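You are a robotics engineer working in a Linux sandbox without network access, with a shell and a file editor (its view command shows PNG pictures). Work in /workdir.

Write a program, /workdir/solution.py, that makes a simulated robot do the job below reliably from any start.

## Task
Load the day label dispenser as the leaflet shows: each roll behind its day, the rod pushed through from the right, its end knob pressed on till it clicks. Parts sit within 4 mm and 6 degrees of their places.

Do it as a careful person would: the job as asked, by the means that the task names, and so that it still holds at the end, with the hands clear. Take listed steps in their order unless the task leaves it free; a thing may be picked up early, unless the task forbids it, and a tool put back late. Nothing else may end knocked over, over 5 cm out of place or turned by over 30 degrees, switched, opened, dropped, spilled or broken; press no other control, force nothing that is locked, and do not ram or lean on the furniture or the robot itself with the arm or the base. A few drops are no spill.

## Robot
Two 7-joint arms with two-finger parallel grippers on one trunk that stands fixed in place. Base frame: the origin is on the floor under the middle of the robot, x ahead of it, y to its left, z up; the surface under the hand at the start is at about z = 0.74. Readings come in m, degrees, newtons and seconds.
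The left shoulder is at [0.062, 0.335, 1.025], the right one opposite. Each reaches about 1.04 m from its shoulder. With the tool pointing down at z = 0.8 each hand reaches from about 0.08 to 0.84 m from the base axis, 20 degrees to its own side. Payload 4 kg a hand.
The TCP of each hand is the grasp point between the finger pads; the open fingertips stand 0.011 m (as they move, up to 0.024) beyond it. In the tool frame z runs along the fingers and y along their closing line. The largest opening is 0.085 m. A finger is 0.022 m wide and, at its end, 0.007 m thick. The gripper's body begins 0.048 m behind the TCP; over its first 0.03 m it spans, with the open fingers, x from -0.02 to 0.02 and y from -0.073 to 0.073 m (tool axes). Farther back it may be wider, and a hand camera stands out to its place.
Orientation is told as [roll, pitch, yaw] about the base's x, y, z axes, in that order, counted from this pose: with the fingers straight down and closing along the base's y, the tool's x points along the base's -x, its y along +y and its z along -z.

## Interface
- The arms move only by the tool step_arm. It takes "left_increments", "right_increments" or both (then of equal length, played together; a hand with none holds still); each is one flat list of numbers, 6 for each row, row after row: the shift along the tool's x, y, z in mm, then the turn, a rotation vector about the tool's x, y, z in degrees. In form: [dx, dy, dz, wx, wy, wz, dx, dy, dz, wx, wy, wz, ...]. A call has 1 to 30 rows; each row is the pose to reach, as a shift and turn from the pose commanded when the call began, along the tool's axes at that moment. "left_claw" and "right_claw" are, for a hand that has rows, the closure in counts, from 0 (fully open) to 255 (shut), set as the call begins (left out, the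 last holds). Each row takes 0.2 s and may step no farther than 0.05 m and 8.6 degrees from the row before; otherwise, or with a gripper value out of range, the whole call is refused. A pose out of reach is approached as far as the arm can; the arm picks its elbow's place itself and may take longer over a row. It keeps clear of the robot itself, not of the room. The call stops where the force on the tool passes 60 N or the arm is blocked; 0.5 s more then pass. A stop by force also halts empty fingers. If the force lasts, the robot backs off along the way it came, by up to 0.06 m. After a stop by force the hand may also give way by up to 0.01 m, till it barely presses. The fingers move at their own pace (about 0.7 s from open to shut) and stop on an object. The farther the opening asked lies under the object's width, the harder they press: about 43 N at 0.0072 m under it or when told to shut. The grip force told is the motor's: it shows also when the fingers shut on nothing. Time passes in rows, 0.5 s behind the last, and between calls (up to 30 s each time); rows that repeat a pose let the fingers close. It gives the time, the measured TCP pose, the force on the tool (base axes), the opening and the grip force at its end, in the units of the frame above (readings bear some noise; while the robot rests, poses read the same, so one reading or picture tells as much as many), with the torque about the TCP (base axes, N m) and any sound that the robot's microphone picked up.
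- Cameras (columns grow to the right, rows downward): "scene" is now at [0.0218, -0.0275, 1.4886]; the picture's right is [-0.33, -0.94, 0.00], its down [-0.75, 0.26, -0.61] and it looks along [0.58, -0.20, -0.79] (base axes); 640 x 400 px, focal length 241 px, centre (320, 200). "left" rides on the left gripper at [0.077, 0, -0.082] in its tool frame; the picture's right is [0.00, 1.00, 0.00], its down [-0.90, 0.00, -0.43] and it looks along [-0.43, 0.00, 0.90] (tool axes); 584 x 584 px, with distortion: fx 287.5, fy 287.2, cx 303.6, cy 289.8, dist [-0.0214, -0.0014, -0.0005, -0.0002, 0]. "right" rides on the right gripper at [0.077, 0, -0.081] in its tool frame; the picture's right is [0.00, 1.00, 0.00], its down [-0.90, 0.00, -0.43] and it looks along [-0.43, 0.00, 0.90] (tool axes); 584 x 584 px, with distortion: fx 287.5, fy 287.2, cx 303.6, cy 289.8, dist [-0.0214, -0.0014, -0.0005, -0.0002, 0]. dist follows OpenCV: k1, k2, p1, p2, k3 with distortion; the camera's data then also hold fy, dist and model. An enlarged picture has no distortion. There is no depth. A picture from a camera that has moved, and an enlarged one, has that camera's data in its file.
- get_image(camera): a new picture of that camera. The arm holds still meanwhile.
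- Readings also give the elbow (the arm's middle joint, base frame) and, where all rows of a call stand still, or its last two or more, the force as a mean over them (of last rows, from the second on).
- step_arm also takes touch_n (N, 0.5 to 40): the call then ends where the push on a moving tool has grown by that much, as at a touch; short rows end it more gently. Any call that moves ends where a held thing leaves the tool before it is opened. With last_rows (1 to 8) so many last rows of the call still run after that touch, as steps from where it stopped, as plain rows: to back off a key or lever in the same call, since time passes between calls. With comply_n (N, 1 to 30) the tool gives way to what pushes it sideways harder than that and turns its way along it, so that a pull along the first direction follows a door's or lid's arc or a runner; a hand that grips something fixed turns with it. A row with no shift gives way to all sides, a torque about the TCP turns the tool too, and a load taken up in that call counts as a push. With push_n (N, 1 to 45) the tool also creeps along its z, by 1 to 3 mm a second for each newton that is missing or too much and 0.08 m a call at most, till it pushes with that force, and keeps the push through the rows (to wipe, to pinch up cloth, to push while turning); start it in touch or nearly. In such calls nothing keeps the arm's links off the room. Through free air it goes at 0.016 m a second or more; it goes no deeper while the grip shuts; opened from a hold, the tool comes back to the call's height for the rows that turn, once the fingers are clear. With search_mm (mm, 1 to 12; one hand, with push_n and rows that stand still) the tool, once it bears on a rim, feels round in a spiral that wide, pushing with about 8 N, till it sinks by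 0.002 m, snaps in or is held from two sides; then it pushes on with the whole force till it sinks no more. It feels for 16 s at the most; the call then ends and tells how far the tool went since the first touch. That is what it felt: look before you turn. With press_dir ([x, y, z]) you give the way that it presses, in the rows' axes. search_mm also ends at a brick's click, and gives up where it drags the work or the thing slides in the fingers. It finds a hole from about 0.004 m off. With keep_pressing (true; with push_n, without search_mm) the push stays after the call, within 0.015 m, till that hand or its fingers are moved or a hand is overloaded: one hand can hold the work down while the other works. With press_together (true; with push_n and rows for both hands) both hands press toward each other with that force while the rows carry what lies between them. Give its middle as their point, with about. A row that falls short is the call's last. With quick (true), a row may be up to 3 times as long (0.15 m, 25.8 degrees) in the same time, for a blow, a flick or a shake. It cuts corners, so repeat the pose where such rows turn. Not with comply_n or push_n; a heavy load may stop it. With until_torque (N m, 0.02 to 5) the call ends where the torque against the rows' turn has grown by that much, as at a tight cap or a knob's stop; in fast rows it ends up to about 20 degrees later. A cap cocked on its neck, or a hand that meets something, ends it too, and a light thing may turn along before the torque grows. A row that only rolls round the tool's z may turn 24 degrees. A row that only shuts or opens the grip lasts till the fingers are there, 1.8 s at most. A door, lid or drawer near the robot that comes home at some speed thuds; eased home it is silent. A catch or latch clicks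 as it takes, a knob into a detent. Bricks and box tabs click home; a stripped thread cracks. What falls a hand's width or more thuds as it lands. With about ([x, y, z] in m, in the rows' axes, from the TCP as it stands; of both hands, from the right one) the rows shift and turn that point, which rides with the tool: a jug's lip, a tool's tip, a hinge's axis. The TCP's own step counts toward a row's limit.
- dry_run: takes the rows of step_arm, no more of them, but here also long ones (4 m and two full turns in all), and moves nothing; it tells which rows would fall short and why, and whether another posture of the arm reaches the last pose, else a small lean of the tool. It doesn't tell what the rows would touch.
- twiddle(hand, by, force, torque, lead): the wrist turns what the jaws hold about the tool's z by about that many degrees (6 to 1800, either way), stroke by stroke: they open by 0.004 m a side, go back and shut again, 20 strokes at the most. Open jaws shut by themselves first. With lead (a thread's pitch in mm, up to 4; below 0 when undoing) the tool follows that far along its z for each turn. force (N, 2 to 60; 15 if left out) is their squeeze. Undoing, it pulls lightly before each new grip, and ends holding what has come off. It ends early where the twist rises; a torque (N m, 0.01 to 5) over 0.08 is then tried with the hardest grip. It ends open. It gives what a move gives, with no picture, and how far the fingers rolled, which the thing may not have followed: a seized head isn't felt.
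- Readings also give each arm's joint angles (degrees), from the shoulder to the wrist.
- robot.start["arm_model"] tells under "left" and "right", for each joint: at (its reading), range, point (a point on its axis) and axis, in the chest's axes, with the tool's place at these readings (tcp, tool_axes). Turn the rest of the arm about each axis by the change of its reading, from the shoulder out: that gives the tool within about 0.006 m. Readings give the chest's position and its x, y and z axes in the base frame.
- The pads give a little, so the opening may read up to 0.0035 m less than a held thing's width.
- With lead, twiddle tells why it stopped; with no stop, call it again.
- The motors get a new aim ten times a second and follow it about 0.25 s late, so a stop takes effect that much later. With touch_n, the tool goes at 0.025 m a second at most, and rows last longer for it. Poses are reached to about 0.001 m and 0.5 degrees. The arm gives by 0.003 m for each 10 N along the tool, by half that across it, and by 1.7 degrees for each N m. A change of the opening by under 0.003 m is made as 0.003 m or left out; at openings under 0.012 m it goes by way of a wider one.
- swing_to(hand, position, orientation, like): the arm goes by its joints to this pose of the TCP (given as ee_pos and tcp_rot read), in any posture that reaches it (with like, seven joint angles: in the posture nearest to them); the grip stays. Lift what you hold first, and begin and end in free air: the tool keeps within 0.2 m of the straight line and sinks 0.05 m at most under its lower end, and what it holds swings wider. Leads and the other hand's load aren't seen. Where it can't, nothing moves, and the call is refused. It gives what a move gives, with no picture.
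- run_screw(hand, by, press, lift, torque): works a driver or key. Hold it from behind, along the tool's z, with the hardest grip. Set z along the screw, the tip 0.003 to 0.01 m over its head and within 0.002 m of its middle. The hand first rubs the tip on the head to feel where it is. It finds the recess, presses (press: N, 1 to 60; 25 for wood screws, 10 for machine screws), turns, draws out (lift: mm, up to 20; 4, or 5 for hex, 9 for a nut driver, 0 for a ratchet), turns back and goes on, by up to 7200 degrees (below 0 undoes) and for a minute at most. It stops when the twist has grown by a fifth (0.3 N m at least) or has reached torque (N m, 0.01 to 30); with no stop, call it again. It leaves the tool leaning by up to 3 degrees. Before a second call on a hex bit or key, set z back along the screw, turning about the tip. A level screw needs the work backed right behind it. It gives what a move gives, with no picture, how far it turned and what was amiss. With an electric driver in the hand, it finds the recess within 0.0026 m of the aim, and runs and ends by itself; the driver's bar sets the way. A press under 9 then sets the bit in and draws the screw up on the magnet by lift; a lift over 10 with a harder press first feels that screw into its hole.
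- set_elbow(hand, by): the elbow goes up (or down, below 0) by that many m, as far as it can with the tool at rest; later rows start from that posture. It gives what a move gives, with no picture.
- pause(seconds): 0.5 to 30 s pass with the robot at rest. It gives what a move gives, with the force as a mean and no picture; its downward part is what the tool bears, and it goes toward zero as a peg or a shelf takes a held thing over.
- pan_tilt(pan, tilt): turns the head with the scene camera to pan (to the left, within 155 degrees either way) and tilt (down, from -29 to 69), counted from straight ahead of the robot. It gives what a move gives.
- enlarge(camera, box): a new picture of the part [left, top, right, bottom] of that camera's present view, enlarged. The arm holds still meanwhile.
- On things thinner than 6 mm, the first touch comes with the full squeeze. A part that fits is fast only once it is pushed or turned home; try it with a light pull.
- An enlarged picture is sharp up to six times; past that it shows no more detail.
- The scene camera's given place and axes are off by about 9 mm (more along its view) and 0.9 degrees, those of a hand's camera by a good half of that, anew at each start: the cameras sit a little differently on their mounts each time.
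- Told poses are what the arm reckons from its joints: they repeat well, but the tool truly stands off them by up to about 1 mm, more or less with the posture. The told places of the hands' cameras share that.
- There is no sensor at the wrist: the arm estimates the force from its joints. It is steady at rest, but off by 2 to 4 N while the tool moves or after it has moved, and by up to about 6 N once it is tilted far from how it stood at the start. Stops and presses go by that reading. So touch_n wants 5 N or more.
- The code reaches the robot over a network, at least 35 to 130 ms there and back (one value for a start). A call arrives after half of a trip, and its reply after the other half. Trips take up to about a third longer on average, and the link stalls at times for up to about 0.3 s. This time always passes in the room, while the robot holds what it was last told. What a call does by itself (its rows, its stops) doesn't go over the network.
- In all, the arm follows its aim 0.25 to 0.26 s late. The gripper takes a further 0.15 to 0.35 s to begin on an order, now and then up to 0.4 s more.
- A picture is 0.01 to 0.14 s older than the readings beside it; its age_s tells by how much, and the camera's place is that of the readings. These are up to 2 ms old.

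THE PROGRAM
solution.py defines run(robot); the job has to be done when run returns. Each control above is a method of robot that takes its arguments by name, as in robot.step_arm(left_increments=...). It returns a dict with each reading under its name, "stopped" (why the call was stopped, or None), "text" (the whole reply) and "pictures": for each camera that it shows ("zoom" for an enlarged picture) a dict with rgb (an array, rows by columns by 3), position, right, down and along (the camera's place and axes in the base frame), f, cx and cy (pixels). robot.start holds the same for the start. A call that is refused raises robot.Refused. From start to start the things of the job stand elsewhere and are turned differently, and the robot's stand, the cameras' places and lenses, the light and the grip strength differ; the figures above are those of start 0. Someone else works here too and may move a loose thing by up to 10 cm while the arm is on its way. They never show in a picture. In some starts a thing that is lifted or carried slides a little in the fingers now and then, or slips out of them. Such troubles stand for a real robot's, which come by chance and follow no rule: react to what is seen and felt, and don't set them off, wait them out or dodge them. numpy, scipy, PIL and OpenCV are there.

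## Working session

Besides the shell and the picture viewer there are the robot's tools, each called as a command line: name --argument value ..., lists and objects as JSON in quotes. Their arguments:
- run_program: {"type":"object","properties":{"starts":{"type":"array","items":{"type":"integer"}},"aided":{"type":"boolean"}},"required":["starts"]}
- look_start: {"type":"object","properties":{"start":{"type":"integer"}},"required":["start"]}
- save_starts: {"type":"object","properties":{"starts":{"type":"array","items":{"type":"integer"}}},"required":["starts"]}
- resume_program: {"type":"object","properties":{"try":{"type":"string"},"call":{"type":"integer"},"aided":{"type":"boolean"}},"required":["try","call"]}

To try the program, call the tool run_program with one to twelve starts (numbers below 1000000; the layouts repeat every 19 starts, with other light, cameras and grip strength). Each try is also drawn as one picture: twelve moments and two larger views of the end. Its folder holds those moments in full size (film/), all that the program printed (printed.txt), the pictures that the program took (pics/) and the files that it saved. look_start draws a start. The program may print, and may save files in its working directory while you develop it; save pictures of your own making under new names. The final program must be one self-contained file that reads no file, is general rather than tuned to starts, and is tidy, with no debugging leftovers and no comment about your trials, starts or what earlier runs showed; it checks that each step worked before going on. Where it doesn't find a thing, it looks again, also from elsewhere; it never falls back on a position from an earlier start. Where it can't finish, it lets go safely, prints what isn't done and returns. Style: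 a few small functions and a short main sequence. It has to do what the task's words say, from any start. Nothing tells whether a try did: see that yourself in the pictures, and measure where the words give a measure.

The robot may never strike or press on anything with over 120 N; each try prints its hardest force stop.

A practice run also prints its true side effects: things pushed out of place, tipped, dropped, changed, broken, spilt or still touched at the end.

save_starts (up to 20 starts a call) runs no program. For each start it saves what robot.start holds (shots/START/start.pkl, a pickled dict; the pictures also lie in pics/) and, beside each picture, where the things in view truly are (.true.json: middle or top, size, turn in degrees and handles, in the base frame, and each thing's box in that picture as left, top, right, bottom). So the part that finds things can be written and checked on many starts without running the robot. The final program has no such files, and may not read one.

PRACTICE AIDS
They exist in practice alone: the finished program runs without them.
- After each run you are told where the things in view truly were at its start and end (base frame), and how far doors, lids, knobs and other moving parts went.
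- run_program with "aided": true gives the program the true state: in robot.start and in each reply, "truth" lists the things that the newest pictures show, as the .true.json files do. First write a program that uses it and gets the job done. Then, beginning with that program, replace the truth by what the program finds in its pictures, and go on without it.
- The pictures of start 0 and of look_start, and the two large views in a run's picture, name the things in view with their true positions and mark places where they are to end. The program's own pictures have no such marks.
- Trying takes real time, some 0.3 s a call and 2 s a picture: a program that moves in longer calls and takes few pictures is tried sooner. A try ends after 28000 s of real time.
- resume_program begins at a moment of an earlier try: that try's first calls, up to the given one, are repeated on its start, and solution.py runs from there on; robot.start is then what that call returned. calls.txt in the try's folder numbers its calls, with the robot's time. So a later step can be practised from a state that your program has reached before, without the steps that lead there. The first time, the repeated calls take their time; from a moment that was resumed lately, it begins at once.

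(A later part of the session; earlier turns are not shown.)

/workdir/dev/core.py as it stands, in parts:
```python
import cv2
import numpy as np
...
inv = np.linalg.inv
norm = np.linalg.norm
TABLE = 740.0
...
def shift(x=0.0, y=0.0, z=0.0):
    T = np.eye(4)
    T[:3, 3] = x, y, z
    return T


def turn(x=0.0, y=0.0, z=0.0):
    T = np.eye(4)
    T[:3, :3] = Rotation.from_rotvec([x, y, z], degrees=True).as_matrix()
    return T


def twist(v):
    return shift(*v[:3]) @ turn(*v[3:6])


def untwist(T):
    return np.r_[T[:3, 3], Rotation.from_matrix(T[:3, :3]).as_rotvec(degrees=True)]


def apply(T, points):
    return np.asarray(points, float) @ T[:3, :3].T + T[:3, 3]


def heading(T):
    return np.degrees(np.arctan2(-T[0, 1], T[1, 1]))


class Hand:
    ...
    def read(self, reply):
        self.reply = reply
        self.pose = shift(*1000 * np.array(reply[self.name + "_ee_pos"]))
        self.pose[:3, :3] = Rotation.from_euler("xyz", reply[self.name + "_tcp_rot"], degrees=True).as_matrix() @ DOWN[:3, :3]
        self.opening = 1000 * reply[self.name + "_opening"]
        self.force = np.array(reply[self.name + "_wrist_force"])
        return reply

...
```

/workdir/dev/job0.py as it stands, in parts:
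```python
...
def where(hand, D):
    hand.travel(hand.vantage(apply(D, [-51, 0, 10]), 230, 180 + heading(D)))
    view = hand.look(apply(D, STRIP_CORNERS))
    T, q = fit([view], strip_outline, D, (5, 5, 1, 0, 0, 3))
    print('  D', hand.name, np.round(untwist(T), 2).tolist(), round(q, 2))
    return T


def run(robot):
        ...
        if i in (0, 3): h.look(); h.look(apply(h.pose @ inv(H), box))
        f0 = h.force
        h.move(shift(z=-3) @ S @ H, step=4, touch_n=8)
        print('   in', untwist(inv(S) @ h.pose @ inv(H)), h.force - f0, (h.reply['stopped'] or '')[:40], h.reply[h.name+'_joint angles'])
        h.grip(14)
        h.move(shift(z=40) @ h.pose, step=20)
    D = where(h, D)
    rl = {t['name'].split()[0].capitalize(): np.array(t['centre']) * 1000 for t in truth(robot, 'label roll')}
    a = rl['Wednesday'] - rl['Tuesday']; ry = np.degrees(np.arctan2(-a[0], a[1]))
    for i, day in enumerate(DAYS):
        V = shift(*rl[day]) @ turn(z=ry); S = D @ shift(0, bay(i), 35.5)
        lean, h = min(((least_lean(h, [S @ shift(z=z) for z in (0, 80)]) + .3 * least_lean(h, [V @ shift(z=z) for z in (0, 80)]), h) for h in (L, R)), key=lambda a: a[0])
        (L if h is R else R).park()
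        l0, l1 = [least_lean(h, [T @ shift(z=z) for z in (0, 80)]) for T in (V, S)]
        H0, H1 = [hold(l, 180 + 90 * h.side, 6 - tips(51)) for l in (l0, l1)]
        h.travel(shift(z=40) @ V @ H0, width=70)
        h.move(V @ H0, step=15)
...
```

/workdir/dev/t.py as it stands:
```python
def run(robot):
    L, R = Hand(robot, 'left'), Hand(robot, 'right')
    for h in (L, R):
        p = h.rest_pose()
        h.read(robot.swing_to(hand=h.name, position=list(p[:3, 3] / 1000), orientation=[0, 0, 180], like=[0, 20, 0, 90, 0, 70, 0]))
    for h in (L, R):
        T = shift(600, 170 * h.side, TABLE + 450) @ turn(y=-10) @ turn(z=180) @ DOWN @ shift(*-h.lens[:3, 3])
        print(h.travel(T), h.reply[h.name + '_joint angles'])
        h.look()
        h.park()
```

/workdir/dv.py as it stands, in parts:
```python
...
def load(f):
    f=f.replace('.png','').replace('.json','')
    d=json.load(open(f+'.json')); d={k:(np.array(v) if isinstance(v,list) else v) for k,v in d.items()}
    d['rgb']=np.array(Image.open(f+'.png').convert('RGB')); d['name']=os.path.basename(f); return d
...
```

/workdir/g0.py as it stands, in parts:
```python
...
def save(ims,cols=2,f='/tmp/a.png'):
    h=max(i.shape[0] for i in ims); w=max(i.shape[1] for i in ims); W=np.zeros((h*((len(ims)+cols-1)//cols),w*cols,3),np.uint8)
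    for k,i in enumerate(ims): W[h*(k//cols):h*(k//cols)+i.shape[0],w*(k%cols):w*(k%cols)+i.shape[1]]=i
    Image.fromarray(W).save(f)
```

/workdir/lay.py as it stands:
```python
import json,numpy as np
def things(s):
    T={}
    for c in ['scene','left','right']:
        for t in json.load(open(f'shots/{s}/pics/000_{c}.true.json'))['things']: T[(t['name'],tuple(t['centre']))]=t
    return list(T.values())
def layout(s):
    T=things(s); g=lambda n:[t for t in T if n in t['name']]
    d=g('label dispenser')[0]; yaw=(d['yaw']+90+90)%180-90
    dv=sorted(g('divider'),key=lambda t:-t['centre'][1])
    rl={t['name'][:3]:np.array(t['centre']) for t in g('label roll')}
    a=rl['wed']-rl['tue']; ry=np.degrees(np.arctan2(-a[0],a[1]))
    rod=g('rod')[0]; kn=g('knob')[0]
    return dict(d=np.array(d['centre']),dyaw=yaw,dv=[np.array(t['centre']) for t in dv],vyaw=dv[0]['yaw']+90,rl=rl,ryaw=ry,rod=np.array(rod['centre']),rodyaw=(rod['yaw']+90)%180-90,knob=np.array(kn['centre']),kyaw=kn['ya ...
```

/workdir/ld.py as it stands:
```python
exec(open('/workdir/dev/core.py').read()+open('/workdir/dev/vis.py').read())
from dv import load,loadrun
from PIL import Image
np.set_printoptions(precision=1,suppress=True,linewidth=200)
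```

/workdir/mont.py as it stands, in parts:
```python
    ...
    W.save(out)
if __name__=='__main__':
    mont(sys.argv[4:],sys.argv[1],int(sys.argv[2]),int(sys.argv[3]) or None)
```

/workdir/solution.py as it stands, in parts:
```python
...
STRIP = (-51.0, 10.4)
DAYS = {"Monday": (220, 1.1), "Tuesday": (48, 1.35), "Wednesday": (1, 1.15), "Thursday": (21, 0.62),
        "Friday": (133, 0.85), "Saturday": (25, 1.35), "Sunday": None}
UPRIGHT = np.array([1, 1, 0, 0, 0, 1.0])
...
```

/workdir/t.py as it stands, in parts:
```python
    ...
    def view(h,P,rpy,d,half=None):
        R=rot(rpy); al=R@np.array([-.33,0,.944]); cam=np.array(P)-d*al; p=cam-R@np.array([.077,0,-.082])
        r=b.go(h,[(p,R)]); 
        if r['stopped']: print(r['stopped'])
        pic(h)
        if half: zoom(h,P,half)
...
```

View /tmp/a.png

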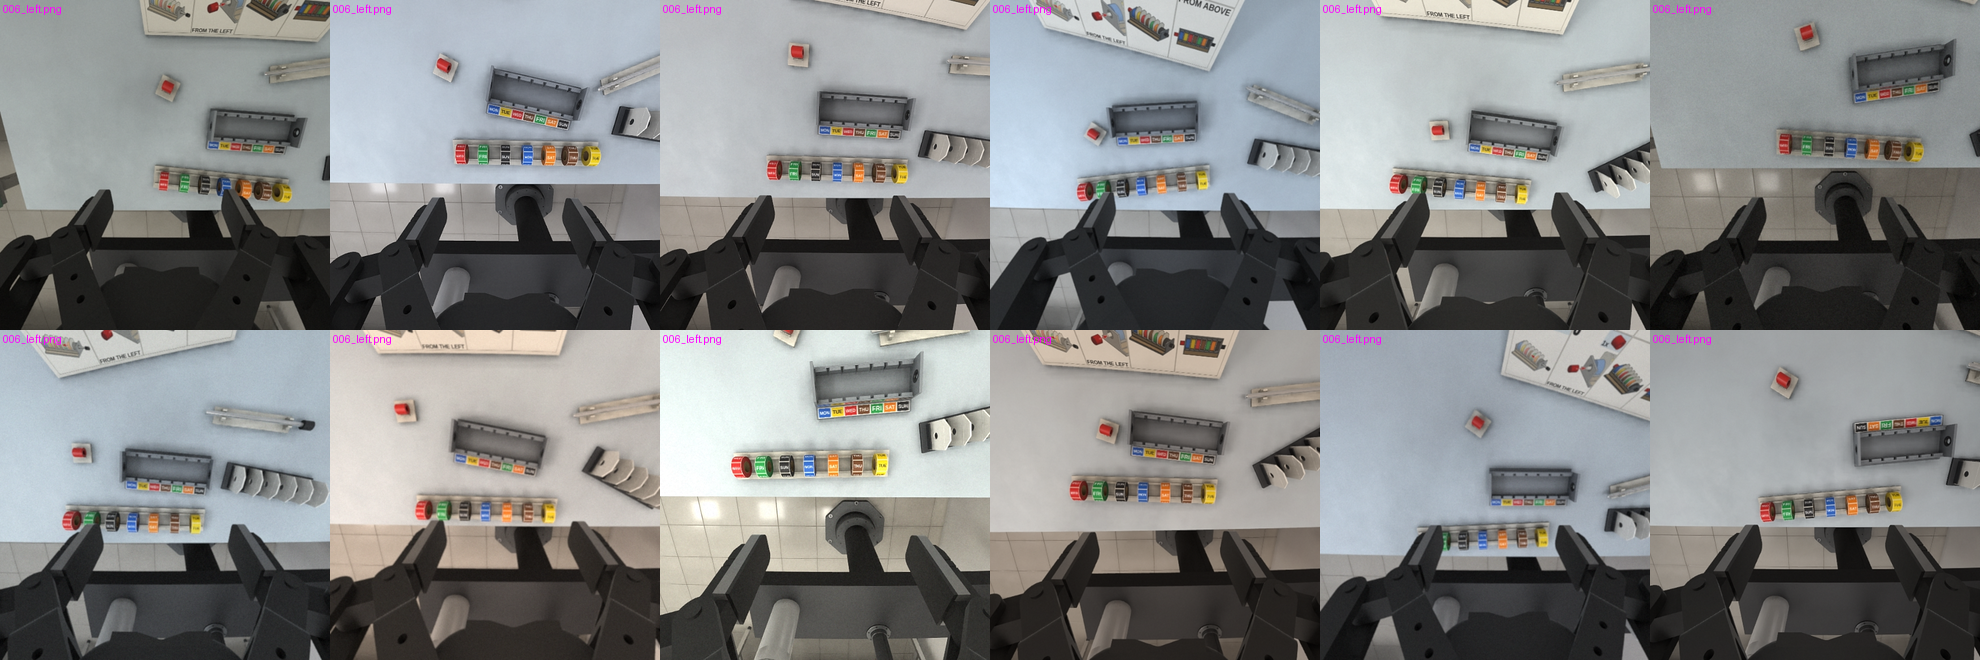

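```bash
cd /workdir; cat > dev/vis.py <<'EOF'


# ---------------------------------------------------------------- shapes

def box(xs, ys, zs):
    return np.array(list(product(xs, ys, zs)), float)


def lathe(*rings):
    """A body that is round about y, from the (y, radius) of its rings."""
    return np.array([[r * np.cos(a), y, r * np.sin(a)] for y, r in rings for a in np.arange(24) * np.pi / 12])


def bay(i):
    return (3 - i) * 31.0


DAYS = {"Monday": (220, 1.1), "Tuesday": (48, 1.35), "Wednesday": (1, 1.15), "Thursday": (21, 0.62),
        "Friday": (133, 0.85), "Saturday": (25, 1.35), "Sunday": None}
STRIP = [box((-60.6, -41.4), (bay(i) - 13.9, bay(i) + 13.9), [10.4]) for i in range(7)]
STRIP_CORNERS = box((-63, -39), (-112, 112), [10.4])
DIVIDER = [np.r_[box((-32.5, 32.5), (-1.5, 1.5), (0, 58)), box((-13, 13), (-1.5, 1.5), [76])]]
ROLL = [lathe((-12, 25.5), (12, 25.5))]
KNOB = [lathe((-13, 12), (11, 12), (13, 10))]
ROD = [lathe((-13, 9.5), (-11, 11.5), (13, 11.5)), lathe((13, 5), (252, 5), (253, 4))]


# ---------------------------------------------------------------- pictures

class View:
    def __init__(self, picture, mount=np.eye(4)):
        self.told = shift(*1000 * picture["position"])
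        axes = np.stack([picture["right"], picture["down"], picture["along"]], 1)
        self.told[:3, :3] = Rotation.from_matrix(axes).as_matrix()
        self.pose = self.told @ mount
        self.f = np.array([picture["f"], picture.get("fy", picture["f"])])
        self.centre = np.array([picture["cx"], picture["cy"]]) - 0.5
        self.dist = np.array(picture.get("dist", np.zeros(5)), float)
        self.rgb = picture["rgb"].astype(np.float32)
        self.size = np.array(self.rgb.shape[1::-1])
        self.free = np.ones(self.rgb.shape[:2], np.uint8)

    def project(self, points, pose=None):
        q = apply(inv(self.pose if pose is None else pose), points)
        x, y = np.moveaxis(np.clip(q[..., :2] / np.maximum(q[..., 2:], 1.0), -2.5, 2.5), -1, 0)
        k1, k2, p1, p2, _ = self.dist
        r = x * x + y * y
        s = 1 + r * (k1 + r * k2)
        bent = [x * s + 2 * p1 * x * y + p2 * (r + 2 * x * x), y * s + p1 * (r + 2 * y * y) + 2 * p2 * x * y]
        return self.centre + self.f * np.stack(bent, -1)

    def hide(self, T, bodies):
        for body in bodies:
            cv2.fillConvexPoly(self.free, cv2.convexHull(self.project(apply(T, body)).round().astype(np.int32)), 0)
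        return self

    def shows(self, uv):
        return cv2.remap(self.free, np.atleast_3d(uv).reshape(len(uv), -1, 2).astype(np.float32), None, cv2.INTER_NEAREST).reshape(uv.shape[:-1]) > 0

    def sample(self, uv):
        return cv2.remap(self.rgb, uv.astype(np.float32), None, cv2.INTER_LINEAR, borderMode=cv2.BORDER_REPLICATE)


def outline(view, body, T):
    """Points round a convex body's silhouette, with the outward normals that it has there in the picture."""
    uv = view.project(apply(T, body))
    a = cv2.convexHull(uv.astype(np.float32), returnPoints=False)[:, 0]
    b = np.roll(a, -1)
    length = norm(uv[b] - uv[a], axis=1)
    counts = np.where(length > 8, np.maximum(length * np.ptp(body, axis=0).max() ** 0.5 * 8 / length.sum(), 3), 1).astype(int)
    side = np.repeat(np.arange(len(a)), counts)
    t = np.concatenate([(np.arange(n) + 1) / (n + 1) for n in counts])[:, None]
    normal = (uv[b] - uv[a])[:, ::-1] * [1, -1] / (length[:, None] + 1e-9)
    return body[a[side]] * (1 - t) + body[b[side]] * t, normal[side]


def match(view, bodies, T, reach, sign):
    """For each point of the outline the nearest strong edge within reach; sign is 1 for bodies darker than their surround."""
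    points, normal = (np.concatenate(part) for part in zip(*(outline(view, body, T) for body in bodies)))
    uv = view.project(apply(T, points))
    seen = view.shows(uv)
    points, uv, normal = points[seen], uv[seen], normal[seen]
    scale = view.f[0] / np.maximum(apply(inv(view.pose) @ T, points)[:, 2], 20)
    if not len(points):
        return points, uv, normal, scale, scale
    span = np.maximum(reach * scale, 1.5)
    steps = np.arange(-np.ceil(span.max()) - 3, np.ceil(span.max()) + 3.1, 0.5)
    line = uv[:, None] + steps[:, None] * normal[:, None]
    profile = sum(view.sample(line + k * normal[:, None, ::-1] * [1, -1]) for k in (-1.5, 0, 1.5)) / 3
    slope = 2 * gaussian_filter1d(profile, 1.6, axis=1, order=1) / (profile.mean((1, 2), keepdims=True) + 20)
    strength = (slope * sign).max(2) if sign else norm(slope, axis=2)
    crest = (strength >= np.roll(strength, 1, 1)) & (strength > np.roll(strength, -1, 1)) & (np.abs(steps) <= span[:, None])
    merit = crest * np.clip(strength - 0.015, 0, 0.25) ** 0.5 * np.exp(-(steps / span[:, None]) ** 2)
    k = merit.argmax(1).clip(1, len(steps) - 2)
    a, b, c = (strength[np.arange(len(k)), k + d] for d in (-1, 0, 1))
    offset = steps[k] + 0.25 * np.clip((a - c) / (a - 2 * b + c - 1e-9), -2, 2)
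    return points, uv + offset[:, None] * normal, normal, scale, merit.max(1)


def fit(view, bodies, T, slack, reaches=(4, 2.5, 1.5, 1), sign=0):
    """The pose near T at which the bodies' outline lies on the picture's edges, and the share of the outline that does."""
    slack = np.r_[slack, 0.3]
    free, start, v = np.flatnonzero(slack), T, np.zeros(7)
    for reach in reaches:
        points, uv, normal, scale, merit = match(view, bodies, T, reach, sign)

        def misses(values):
            v[free] = values
            pixels = ((view.project(apply(start @ twist(v), points)) - uv) * normal).sum(1) + v[6]
            return (pixels / np.maximum(scale, 1.5))[merit > 0]

        def cost(values):
            e = misses(values) / (0.25 * reach)
            return np.r_[np.sign(e) * np.sqrt(np.log1p(e * e)), values / slack[free]]

        miss = misses(least_squares(cost, v[free], method="lm", xtol=1e-3, ftol=1e-4).x)
        T = start @ twist(v)
    return T, (np.abs(miss) < 0.5).sum() / max(len(points), 25)


def best(fits):
    return max(fits, key=lambda found: found[1], default=(None, 0))


def best_fit(view, bodies, guesses, slack, count=3):
    merits = [match(view, bodies, T, 3, 0)[4] for T in guesses]
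    order = np.argsort([-merit.sum() / max(len(merit), 25) for merit in merits])
    return best(fit(view, bodies, guesses[i], slack) for i in order[:count])


GRID = np.stack(np.meshgrid(np.arange(200.0, 1000, 2.5), np.arange(-720.0, 720, 2.5), indexing="ij"), -1)


def plan(view, height):
    """The picture laid flat on a level plane, in colours relative to the table's."""
    uv = view.project(np.dstack([GRID, np.full(GRID.shape[:2], TABLE + height)]))
    rgb, seen = view.sample(uv), view.shows(uv)
    grey = rgb[seen].mean(1)
    return np.where(seen[..., None], rgb / np.median(rgb[seen][grey >= np.median(grey)], 0), 1.0).astype(np.float32)


def likeness(rgb, colour):
    hue, sat, val = np.moveaxis(cv2.cvtColor(rgb, cv2.COLOR_RGB2HSV), -1, 0)
    if colour is None:
        return np.clip((0.55 - val) / 0.2, 0, 1) * np.clip((0.4 - sat) / 0.15, 0, 1)
    off = (hue - colour[0] + 180) % 360 - 180
    return np.exp(-(off / 14) ** 2 - (np.log((val + 0.01) / colour[1]) / 0.55) ** 2) * np.clip((sat - 0.25) / 0.2, 0, 1)


def patch(rgb, colour, width):
    like, n = likeness(rgb, colour), int(width / 5) * 2 + 1
    return cv2.blur(like, (n, n)) - cv2.blur(like, (2 * n + 1, 2 * n + 1))


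def peaks(maps, spots, yaws, count):
    """The poses at which each spot lies highest on its map."""
    top, top_yaw = np.full(GRID.shape[:2], -9.0), np.zeros(GRID.shape[:2])
    for yaw in yaws:
        total = sum(cv2.warpAffine(image, np.array([[1, 0, -y], [0, 1, -x]]), image.shape[::-1])
                    for image, (x, y, _) in zip(maps, apply(turn(z=yaw), spots) / 2.5))
        top_yaw[total > top] = yaw
        top = np.maximum(top, total)
    found, highest = [], top.max()
    while len(found) < count and top.max() > 0.4 * highest:
        i, j = np.unravel_index(top.argmax(), top.shape)
        found.append(shift(*GRID[i, j], TABLE) @ turn(z=top_yaw[i, j]))
        cv2.circle(top, (int(j), int(i)), 5, -9, -1)
    return found


def fit_strip(view, T, slack=(5, 5, 1, 0, 0, 3)):
    return fit(view, STRIP, T, slack, (6, 4, 3, 2, 1), 1)


def find_dispenser(view, slack=(10, 10, 5, 1, 1, 5)):
    rgb = plan(view, 10)
    maps = [cv2.blur(likeness(rgb, colour), (11, 11)) for colour in DAYS.values()]
    return best(fit_strip(view, T @ shift(51), slack) for T in peaks(maps, [[0, bay(i), 0] for i in range(7)], range(0, 360, 3), 4))


def find_round(view, bodies, colour, height, yaws):
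    width = np.ptp(bodies[0], axis=0)[:2].mean()
    spots = peaks([patch(plan(view, height), colour, width)], [[0, 0, 0]], [0], 4)
    return [best_fit(view, bodies, [T @ shift(z=height) @ turn(z=yaw) for yaw in yaws], (6, 6, 2, 0, 0, 10)) for T in spots]


def find_dividers(view):
    dark = patch(plan(view, 8), None, 70)
    stands = peaks([dark] * 7, [[0, y, 0] for y in range(-105, 106, 35)], range(-90, 90, 3), 1)
    return [best_fit(view, DIVIDER, [T @ shift(x, y + dy, 8) for x in (-5, 0, 5) for dy in range(0, 42, 3)], (6, 4, 1, 0, 0, 5))
            for T in stands for y in range(-147, 147, 42)]
EOF
sed -i 's/^import cv2/from itertools import product\n\nimport cv2/' dev/core.py
cat >> ld.py <<'EOF'
def draw(view, items, col=(255,0,255)):
    im=np.clip(view.rgb,0,255).astype(np.uint8).copy(); im[view.free==0]=im[view.free==0]//2+np.array([0,0,90],np.uint8)
    for bodies,T in items:
        for b in bodies:
            p,n=outline(view,b,T); uv=view.project(apply(T,p))
            for u,m in zip(uv,n): cv2.circle(im,tuple((u*16).round().astype(int).tolist()),12,col,-1,cv2.LINE_AA,4)
    return im
def sheet(ims,cols=3,f='/tmp/a.png',size=None):
    if size: ims=[cv2.resize(i,(size,int(size*i.shape[0]/i.shape[1])),interpolation=cv2.INTER_AREA) for i in ims]
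    h=max(i.shape[0] for i in ims); w=max(i.shape[1] for i in ims); W=np.zeros((h*((len(ims)+cols-1)//cols),w*cols,3),np.uint8)
    for k,i in enumerate(ims): W[h*(k//cols):h*(k//cols)+i.shape[0],w*(k%cols):w*(k%cols)+i.shape[1]]=i
    Image.fromarray(W).save(f)
EOF
python - <<'EOF'
import json,glob
for s in range(19):
    o=[]
    for c in ('left','right'):
        d=json.load(open(f'/workdir/shots/{s}/pics/000_{c}.json')); o.append((round(d['f']),round(d['cx']),round(d['cy'])))
    import pickle,numpy as np
    st=pickle.load(open(f'/workdir/shots/{s}/start.pkl','rb'))
    exec(open('/workdir/dev/core.py').read()+open('/workdir/dev/vis.py').read())
    class Rb: start=st
    print(s,o,[np.round(untwist(Hand(Rb,c).lens),1).tolist() for c in ('left','right')])
EOF
```

```text
0 [(288, 304, 290), (288, 304, 290)] [[77.2, 0.3, -82.0, -20.0, -20.0, 88.5], [77.2, 0.1, -80.8, -20.0, -19.9, 88.5]]
1 [(288, 304, 290), (288, 304, 290)] [[77.2, -0.6, -82.1, -20.0, -20.0, 88.3], [76.8, -0.6, -80.8, -20.0, -20.0, 88.4]]
2 [(288, 304, 290), (288, 304, 290)] [[76.9, 0.6, -81.9, -19.9, -20.0, 88.3], [77.1, 0.4, -80.9, -19.9, -20.0, 88.3]]
3 [(288, 304, 290), (288, 304, 290)] [[76.4, 0.2, -81.9, -20.0, -20.0, 88.4], [77.2, 0.2, -81.2, -20.0, -19.9, 88.4]]
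4 [(288, 304, 290), (288, 304, 290)] [[76.6, 0.4, -81.7, -19.9, -20.0, 88.4], [77.1, 0.6, -81.1, -19.9, -19.9, 88.5]]
5 [(288, 304, 290), (288, 304, 290)] [[75.9, -0.2, -81.2, -20.0, -19.9, 88.4], [76.6, 0.9, -80.8, -20.0, -19.8, 88.4]]
6 [(288, 304, 290), (288, 304, 290)] [[76.7, -0.2, -81.8, -20.0, -20.0, 88.4], [76.6, -0.6, -81.1, -20.0, -20.1, 88.4]]
7 [(288, 304, 290), (288, 304, 290)] [[77.1, 0.5, -81.9, -20.1, -20.0, 88.4], [77.4, 0.3, -80.9, -20.0, -20.0, 88.4]]
8 [(288, 304, 290), (288, 304, 290)] [[76.4, 0.0, -81.7, -20.0, -20.0, 88.4], [76.4, 0.6, -81.3, -20.0, -20.0, 88.5]]
9 [(288, 304, 290), (288, 304, 290)] [[77.0, 0.0, -82.0, -20.0, -19.9, 88.4], [77.1, 0.4, -81.2, -20.0, -19.9, 88.4]]
10 [(288, 304, 290), (288, 304, 290)] [[77.2, 0.5, -82.0, -19.9, -20.1, 88.4], [77.5, -0.1, -81.0, -19.9, -20.1, 88.4]]
11 [(288, 304, 290), (288, 304, 290)] [[77.0, -0.3, -82.1, -19.9, -20.0, 88.4], [77.1, -0.4, -81.1, -20.0, -20.0, 88.4]]
12 [(288, 304, 290), (288, 304, 290)] [[76.3, -0.1, -81.8, -20.0, -20.1, 88.4], [76.7, 0.5, -81.1, -20.0, -20.0, 88.4]]
13 [(288, 304, 290), (288, 304, 290)] [[76.3, -0.1, -82.1, -19.9, -19.8, 88.3], [76.5, 0.4, -81.0, -19.9, -19.9, 88.3]]
14 [(288, 304, 290), (288, 304, 290)] [[76.3, -0.0, -81.9, -20.0, -20.0, 88.4], [77.0, 0.5, -81.2, -20.0, -20.0, 88.4]]
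15 [(288, 304, 290), (288, 304, 290)] [[77.0, 0.4, -82.2, -20.0, -19.9, 88.3], [77.3, -0.2, -81.4, -20.0, -19.9, 88.3]]
16 [(288, 304, 290), (288, 304, 290)] [[75.3, -0.2, -78.0, -19.9, -20.0, 88.4], [76.4, -0.4, -80.9, -19.9, -20.0, 88.4]]
17 [(288, 304, 290), (288, 304, 290)] [[77.2, 0.4, -82.2, -19.9, -20.0, 88.4], [77.3, -0.2, -81.0, -20.0, -20.0, 88.4]]
18 [(288, 304, 290), (288, 304, 290)] [[76.6, 0.3, -81.9, -20.1, -20.0, 88.4], [76.9, 0.5, -81.1, -20.1, -19.9, 88.4]]
```

```bash
cd /workdir; cat >> dev/vis.py <<'EOF'


def gripper(width):
    """The fingers and the body as convex pieces in the tool's frame."""
    tip, y = tips(width), width / 2
    finger = np.r_[box((-12, 12), (y - 1, y + 9), [tip + 1]), box((-15, 15), (y - 1, y + 20), [tip - 40])]
    link = np.r_[box((-15, 15), (y - 1, y + 20), [tip - 40]), box((-21, 21), (12, 76), [-75])]
    return [finger, finger * [1, -1, 1], link, link * [1, -1, 1], box((-38, 38), (-45, 45), (-78, -68))]


def tips(width):
    """How far the fingertips stand beyond the TCP."""
    return np.interp(width, [0, 25, 52, 69, 85], [24.2, 23.9, 20.8, 16.6, 11])
EOF
cat > t2.py <<'EOF'
from ld import *
from lay import layout
import glob,time,sys
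LENS=twist([77,0,-81.5,-20,-20,88.4])
def V(f,w=85):
    v=View(load(f)); return v.hide(v.told@inv(LENS),gripper(w))
if __name__=='__main__':
  ims=[]
  for d in sorted(glob.glob('runs/01[01]_start*'),key=lambda d:int(d.split('start')[1])):
    s=int(d.split('start')[1]); l=layout(s); vl,vr=V(d+'/pics/006_left'),V(d+'/pics/010_right')
    t=time.time(); o=f'{s:2d} '; it=[];ir=[]
    D,q=find_dispenser(vl); o+=f'D {q:.2f} |'
    def rep(c,true):
        c=sorted(c,key=lambda f:-f[1]); good=[norm(T[:2,3]-1000*true[:2])<20 for T,q in c]
        a=max([q for (T,q),g in zip(c,good) if g],default=0); b=max([q for (T,q),g in zip(c,good) if not g],default=0)
        return f' {a:.2f}/{b:.2f}'+('!' if a<=b else ''),c
    for day,col in DAYS.items():
        r,c=rep(find_round(vl,ROLL,col,33.5,range(-90,90,15)),l['rl'][day[:3].lower()]); o+=r; it+=[(ROLL,c[0][0])] if c else []
    r,c=rep(find_round(vl,KNOB,DAYS['Wednesday'],20,range(-90,90,15)),l['knob']); o+=' |K'+r; it.append((KNOB,c[0][0]))
    head=apply(shift(*1000*l['rod'])@turn(z=l['rodyaw']),[0,-120,0])/1000
    r,c=rep(find_round(vr,ROD,None,27,range(0,360,2)),head); o+=' |R'+r+f' {heading(c[0][0])-l["rodyaw"]:.0f}'; ir.append((ROD,c[0][0]))
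    c=find_dividers(vr); o+=' |V'+''.join(f' {q:.2f}'+('' if min(norm(T[:2,3]-1000*p[:2]) for p in l['dv'])<12 else 'x') for T,q in c); ir+=[(DIVIDER,T) for T,q in c if q>.45]
    print(o,round(time.time()-t,1),flush=True)
    ims+=[draw(vl,it),draw(vr,ir)]
  sheet(ims[:6],3); sheet([i[:400] for i in ims[1::2]],4,'/tmp/b.png',480)
EOF
python t2.py
```

```text
 0 D 1.00 | 0.77/0.00 0.37/0.58! 0.80/0.00 0.74/0.57 0.74/0.00 0.76/0.67 0.00/0.60! |K 0.98/0.86 |R 0.73/0.38 -0 |V 0.56x 0.46x 0.57x 0.52x 0.46x 0.48x 0.37x 10.5
 1 D 1.00 | 0.80/0.00 0.51/0.45 0.80/0.00 0.85/0.75 0.98/0.47 0.78/0.65 0.00/0.56! |K 1.00/0.93 |R 0.67/0.48 -0 |V 0.66 0.94 0.94 0.98 1.00 0.91 0.65x 9.8
 2 D 1.00 | 0.60/0.00 0.62/0.40 0.53/0.62! 0.93/0.00 1.00/0.00 0.78/0.60 0.00/0.71! |K 1.00/0.91 |R 0.65/0.41 -1 |V 0.61x 0.86 0.86 0.94 0.97 0.86 0.92 9.3
 3 D 1.00 | 0.83/0.00 0.55/0.32 0.82/0.00 0.78/0.70 0.88/0.00 0.77/0.00 0.00/0.49! |K 1.00/0.93 |R 0.89/0.51 -1 |V 0.71 0.78 0.89 0.78 0.94 1.00 0.71x 9.1
 4 D 0.99 | 0.68/0.68! 0.00/0.34! 0.55/0.00 0.68/0.44 0.68/0.00 0.79/0.58 0.00/0.44! |K 1.00/0.96 |R 0.82/0.53 -0 |V 0.48x 0.46x 0.43x 0.52x 0.37x 0.35x 0.27x 9.4
 5 D 1.00 | 0.77/0.00 0.72/0.38 0.52/0.62! 0.81/0.66 0.64/0.59 0.71/0.00 0.00/0.47! |K 1.00/0.91 |R 0.81/0.44 -0 |V 0.48 0.88 0.88 0.95 0.82 0.92 0.92 9.6
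 6 D 1.00 | 0.93/0.00 0.75/0.00 0.51/0.35 0.90/0.00 0.84/0.70 0.82/0.00 0.00/0.52! |K 1.00/0.80 |R 0.57/0.42 -2 |V 0.31x 0.24x 0.31x 0.21x 0.16x 0.22x 0.22x 8.3
 7 D 1.00 | 0.72/0.60 0.79/0.60 0.53/0.36 0.93/0.74 0.74/0.61 0.76/0.00 0.00/0.62! |K 0.95/0.89 |R 0.73/0.43 -2 |V 0.63x 0.65x 0.58x 0.52x 0.55x 0.49x 0.50x 8.5
 8 D 1.00 | 0.88/0.00 0.53/0.71! 0.72/0.00 0.70/0.55 0.86/0.00 0.78/0.64 0.00/0.53! |K 1.00/0.93 |R 0.81/0.42 1 |V 0.28x 0.34x 0.40x 0.40x 0.20x 0.22x 0.22x 8.2
 9 D 1.00 | 0.78/0.53 0.80/0.00 0.00/0.55! 0.83/0.76 0.56/0.76! 0.76/0.63 0.00/0.68! |K 1.00/0.80 |R 0.88/0.55 -0 |V 0.68 0.95 1.00 0.89 0.91 0.96 0.82 9.5
11 D 0.99 | 0.83/0.00 0.85/0.69 0.61/0.33 0.93/0.64 0.74/0.00 0.68/0.00 0.00/0.63! |K 0.64/0.79! |R 0.67/0.57 0 |V 0.35x 0.32x 0.38x 0.42x 0.32x 0.26x 0.22x 8.7
12 D 1.00 | 0.90/0.00 0.70/0.73! 0.49/0.50! 0.88/0.76 0.56/0.62! 0.75/0.68 0.00/0.57! |K 0.00/0.95! |R 0.00/0.46! -22 |V 0.69 0.91 1.00 1.00 0.99 0.95 0.84 9.0
13 D 1.00 | 0.85/0.34 0.72/0.00 0.00/0.62! 0.93/0.88 0.97/0.00 0.88/0.00 0.00/0.50! |K 1.00/0.80 |R 0.81/0.43 -1 |V 0.50 0.85 0.89 0.94 0.89 0.89 0.97 9.5
15 D 1.00 | 0.71/0.43 0.62/0.57 0.47/0.61! 1.00/0.00 0.79/0.55 0.83/0.72 0.00/0.49! |K 1.00/0.89 |R 0.63/0.51 -0 |V 0.91 0.84 0.97 0.97 1.00 0.98 0.92 10.1
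17 D 0.47 | 0.71/0.00 0.97/0.52 0.00/0.75! 0.72/0.66 0.50/0.59! 0.88/0.37 0.00/0.50! |K 0.98/0.84 |R 0.75/0.45 1 |V 0.35 0.73 0.96 0.67 0.83 0.86 0.98 10.5
18 D 1.00 | 0.82/0.00 0.66/0.45 0.58/0.56 0.90/0.71 0.93/0.00 0.78/0.58 0.00/0.53! |K 0.98/0.84 |R 0.86/0.45 -0 |V 0.87 0.80 0.88 0.89 0.90 1.00 0.85x 10.6
```

View /tmp/b.png

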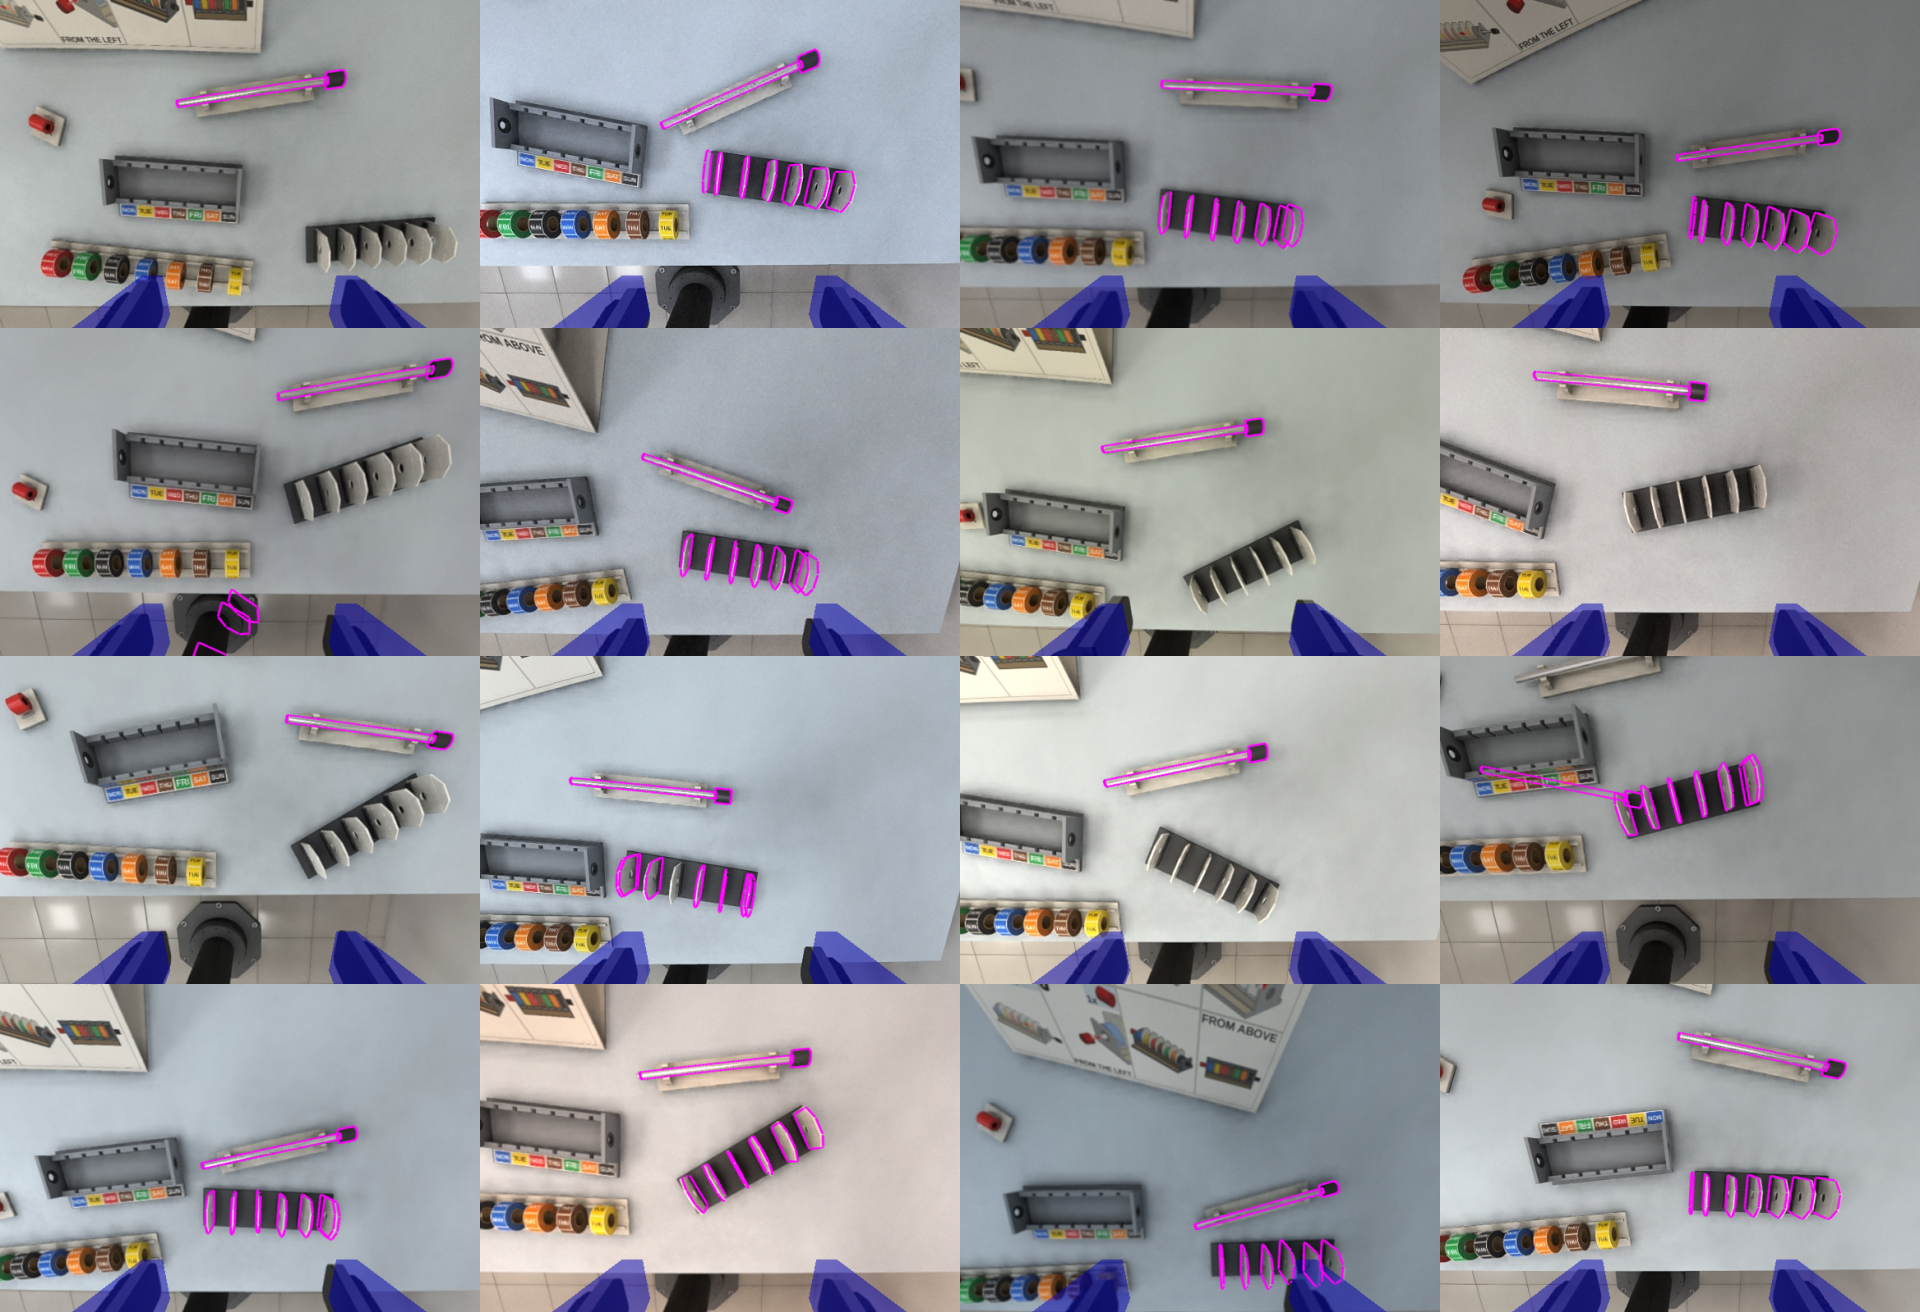

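```bash
cd /workdir; python - <<'EOF'
import re
s=open('dev/vis.py').read()
s=s.replace('''    def hide(self, T, bodies):
        for body in bodies:
            cv2.fillConvexPoly(self.free, cv2.convexHull(self.project(apply(T, body)).round().astype(np.int32)), 0)
        return self
''','''    def without(self, bodies, T=np.eye(4)):
        """This view with all that lies behind the convex bodies left out."""
        view = copy(self)
        view.free = self.free.copy()
        for body in bodies:
            cv2.fillConvexPoly(view.free, cv2.convexHull(self.project(apply(T, body)).round().astype(np.int32)), 0)
        return view
''')
s=s.replace('''    like, n = likeness(rgb, colour), int(width / 5) * 2 + 1
    return cv2.blur(like, (n, n)) - cv2.blur(like, (2 * n + 1, 2 * n + 1))
''','''    """How much of a colour lies in a patch of that width, less the most that lies in any patch next to it."""
    n = round(width / 2.5)
    like = cv2.GaussianBlur(likeness(rgb, colour), (0, 0), n / 4)
    return like - cv2.dilate(like, cv2.circle(np.zeros((2 * n + 1, 2 * n + 1), np.uint8), (n, n), n, 1))
''')
s=s.replace("top.max() > 0.4 * highest","top.max() > 0.3 * highest")
s=s.replace('''    return fit(view, STRIP, T, slack, (6, 4, 3, 2, 1), 1)''','''    return fit(view.without([TUB], T), STRIP, T, slack, (6, 4, 3, 2, 1), 1)''')
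s=s.replace('''DIVIDER = [''','''TUB = box((-38, 38), (-113, 113), (10, 33))
TRUNK = [box((-170, 170), (-170, 170), (0, 40)), box((-110, 110), (-110, 110), (0, 1000)), box((-110, 130), (-420, 420), (900, 1030))]
DIVIDER = [''')
open('dev/vis.py','w').write(s)
s=open('dev/core.py').read().replace('from itertools','from copy import copy\nfrom itertools')
open('dev/core.py','w').write(s)
EOF
cat > t2.py <<'EOF'
from ld import *
from lay import layout
import glob,time,sys
LENS=twist([77,0,-81.5,-20,-20,88.4])
def V(f,w=85):
    v=View(load(f)); return v.without(gripper(w+0),v.told@inv(LENS)).without(TRUNK)
if __name__=='__main__':
  ims=[]
  for d in sorted(glob.glob('runs/01[01]_start*'),key=lambda d:int(d.split('start')[1])):
    s=int(d.split('start')[1]); l=layout(s); vl,vr=V(d+'/pics/006_left'),V(d+'/pics/010_right')
    t=time.time(); o=f'{s:2d} '; it=[];ir=[]
    D,q=find_dispenser(vl); o+=f'D {q:.2f} |'
    B=[box((-66,45),(-114,114),(0,12)),box((-38,38),(-114,114),(0,57))]
    vl=vl.without(B,D); vr=vr.without(B,D)
    def rep(v,col,h,w,true):
        m=patch(plan(v,h),col,w); c=peaks([m],[[0,0,0]],[0],6)
        val=[m[int((T[0,3]-200)/2.5),int((T[1,3]+720)/2.5)] for T in c]
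        e=[norm(T[:2,3]-1000*true[:2]) for T in c]
        a=max([q for q,g in zip(val,e) if g<20],default=0); b=max([q for q,g in zip(val,e) if g>=20],default=0)
        return f' {a:.2f}/{b:.2f}'+('!' if a<=b else '')+f'({min(e):.0f})'
    for day,col in DAYS.items(): o+=rep(vl,col,33.5,48,l['rl'][day[:3].lower()])
    o+=' |K'+rep(vl,DAYS['Wednesday'],20,24,l['knob'])
    head=apply(shift(*1000*l['rod'])@turn(z=l['rodyaw']),[0,-120,0])/1000
    o+=' |R'+rep(vr,None,27,24,head)
    like=likeness(plan(vr,8),None); dark=cv2.blur(like,(25,25))-cv2.blur(like,(51,51))
    S=peaks([dark]*7,[[0,y,0] for y in range(-105,106,35)],range(-90,90,3),1)[0]
    e=apply(inv(shift(*1000*np.mean(l['dv'],0))@turn(z=l['vyaw'])),S[:3,3])
    o+=f' |S {e[0]:.0f} {e[1]:.0f} {heading(S)-l["vyaw"]:.0f}'
    print(o,flush=True)
    ims+=[draw(vl,it),draw(vr,ir)]
  sheet(ims[:2]+ims[-4:-2],4,size=400)
EOF
python t2.py
```

```text
 0 D 1.00 | 0.32/0.21(5) 0.60/0.39(6) 0.59/0.41(1) 0.34/0.20(9) 0.00/0.04!(25) 0.43/0.28(4) 0.00/0.55!(75) |K 0.73/0.35(4) |R 0.77/0.35(5) |S -255 151 -4
 1 D 1.00 | 0.45/0.29(6) 0.60/0.45(5) 0.59/0.44(6) 0.40/0.33(5) 0.38/0.24(6) 0.59/0.39(2) 0.00/0.62!(180) |K 0.76/0.26(7) |R 0.79/0.00(1) |S -379 -72 8
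 2 D 1.00 | 0.42/0.20(6) 0.61/0.44(6) 0.60/0.45(6) 0.37/0.16(3) 0.38/0.00(5) 0.51/0.28(8) 0.39/0.62!(5) |K 0.79/0.00(2) |R 0.76/0.54(0) |S 3 -2 1
 3 D 1.00 | 0.00/0.00!(108) 0.59/0.00(6) 0.59/0.39(7) 0.33/0.16(6) 0.34/0.00(4) 0.57/0.00(2) 0.00/0.60!(295) |K 0.72/0.26(3) |R 0.70/0.26(5) |S -305 -12 6
 4 D 0.99 | 0.52/0.31(3) 0.40/0.63!(14) 0.63/0.39(4) 0.21/0.36!(10) 0.33/0.00(6) 0.64/0.42(9) 0.00/0.65!(95) |K 0.68/0.23(2) |R 0.68/0.33(7) |S -376 226 -16
 5 D 1.00 | 0.47/0.00(6) 0.09/0.04(5) 0.47/0.36(4) 0.00/0.15!(55) 0.24/0.15(4) 0.31/0.00(2) 0.00/0.58!(375) |K 0.69/0.53(12) |R 0.67/0.38(9) |S -281 -90 9
 6 D 1.00 | 0.47/0.00(5) 0.00/0.06!(102) 0.60/0.42(2) 0.00/0.22!(48) 0.35/0.21(8) 0.59/0.00(3) 0.37/0.49!(6) |K 0.74/0.00(8) |R 0.75/0.37(7) |S -252 103 -28
 7 D 1.00 | 0.48/0.00(7) 0.28/0.16(1) 0.61/0.42(4) 0.12/0.19!(6) 0.35/0.19(2) 0.61/0.27(6) 0.46/0.62!(4) |K 0.71/0.23(1) |R 0.65/0.44(3) |S -408 -17 -11
 8 D 1.00 | 0.46/0.25(7) 0.61/0.41(8) 0.61/0.47(6) 0.38/0.19(6) 0.33/0.00(6) 0.63/0.42(7) 0.00/0.62!(182) |K 0.77/0.28(7) |R 0.69/0.26(4) |S -281 307 -30
 9 D 1.00 | 0.45/0.29(9) 0.00/0.05!(111) 0.38/0.61!(16) 0.00/0.25!(51) 0.18/0.31!(12) 0.62/0.33(7) 0.37/0.64!(17) |K 0.75/0.38(15) |R 0.65/0.60(11) |S -271 -215 10
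11 D 0.99 | 0.47/0.00(2) 0.56/0.36(3) 0.63/0.46(6) 0.00/0.17!(63) 0.34/0.00(6) 0.07/0.13!(15) 0.41/0.62!(19) |K 0.78/0.23(8) |R 0.80/0.42(6) |S -238 -229 26
12 D 1.00 | 0.45/0.00(2) 0.47/0.29(4) 0.57/0.38(8) 0.36/0.18(3) 0.38/0.19(2) 0.44/0.00(7) 0.43/0.62!(9) |K 0.12/0.14!(6) |R 0.00/0.50!(200) |S -6 4 -2
13 D 1.00 | 0.43/0.00(6) 0.46/0.00(4) 0.00/0.37!(127) 0.00/0.14!(366) 0.29/0.16(5) 0.00/0.05!(105) 0.40/0.58!(13) |K 0.67/0.36(8) |R 0.74/0.32(7) |S -290 -73 2
15 D 1.00 | 0.47/0.32(6) 0.61/0.41(4) 0.63/0.43(14) 0.33/0.18(8) 0.37/0.27(12) 0.61/0.36(0) 0.43/0.65!(9) |K 0.72/0.34(11) |R 0.78/0.58(5) |S 1 -1 -3
17 D 0.68 | 0.45/0.00(6) 0.43/0.24(2) 0.00/0.38!(348) 0.00/0.10!(326) 0.09/0.04(7) 0.00/0.05!(111) 0.28/0.60!(15) |K 0.67/0.49(7) |R 0.66/0.40(5) |S 4 -8 1
18 D 1.00 | 0.30/0.17(4) 0.63/0.43(4) 0.62/0.45(4) 0.39/0.20(2) 0.38/0.00(6) 0.44/0.27(4) 0.38/0.61!(4) |K 0.76/0.00(8) |R 0.71/0.39(1) |S -335 47 2
```

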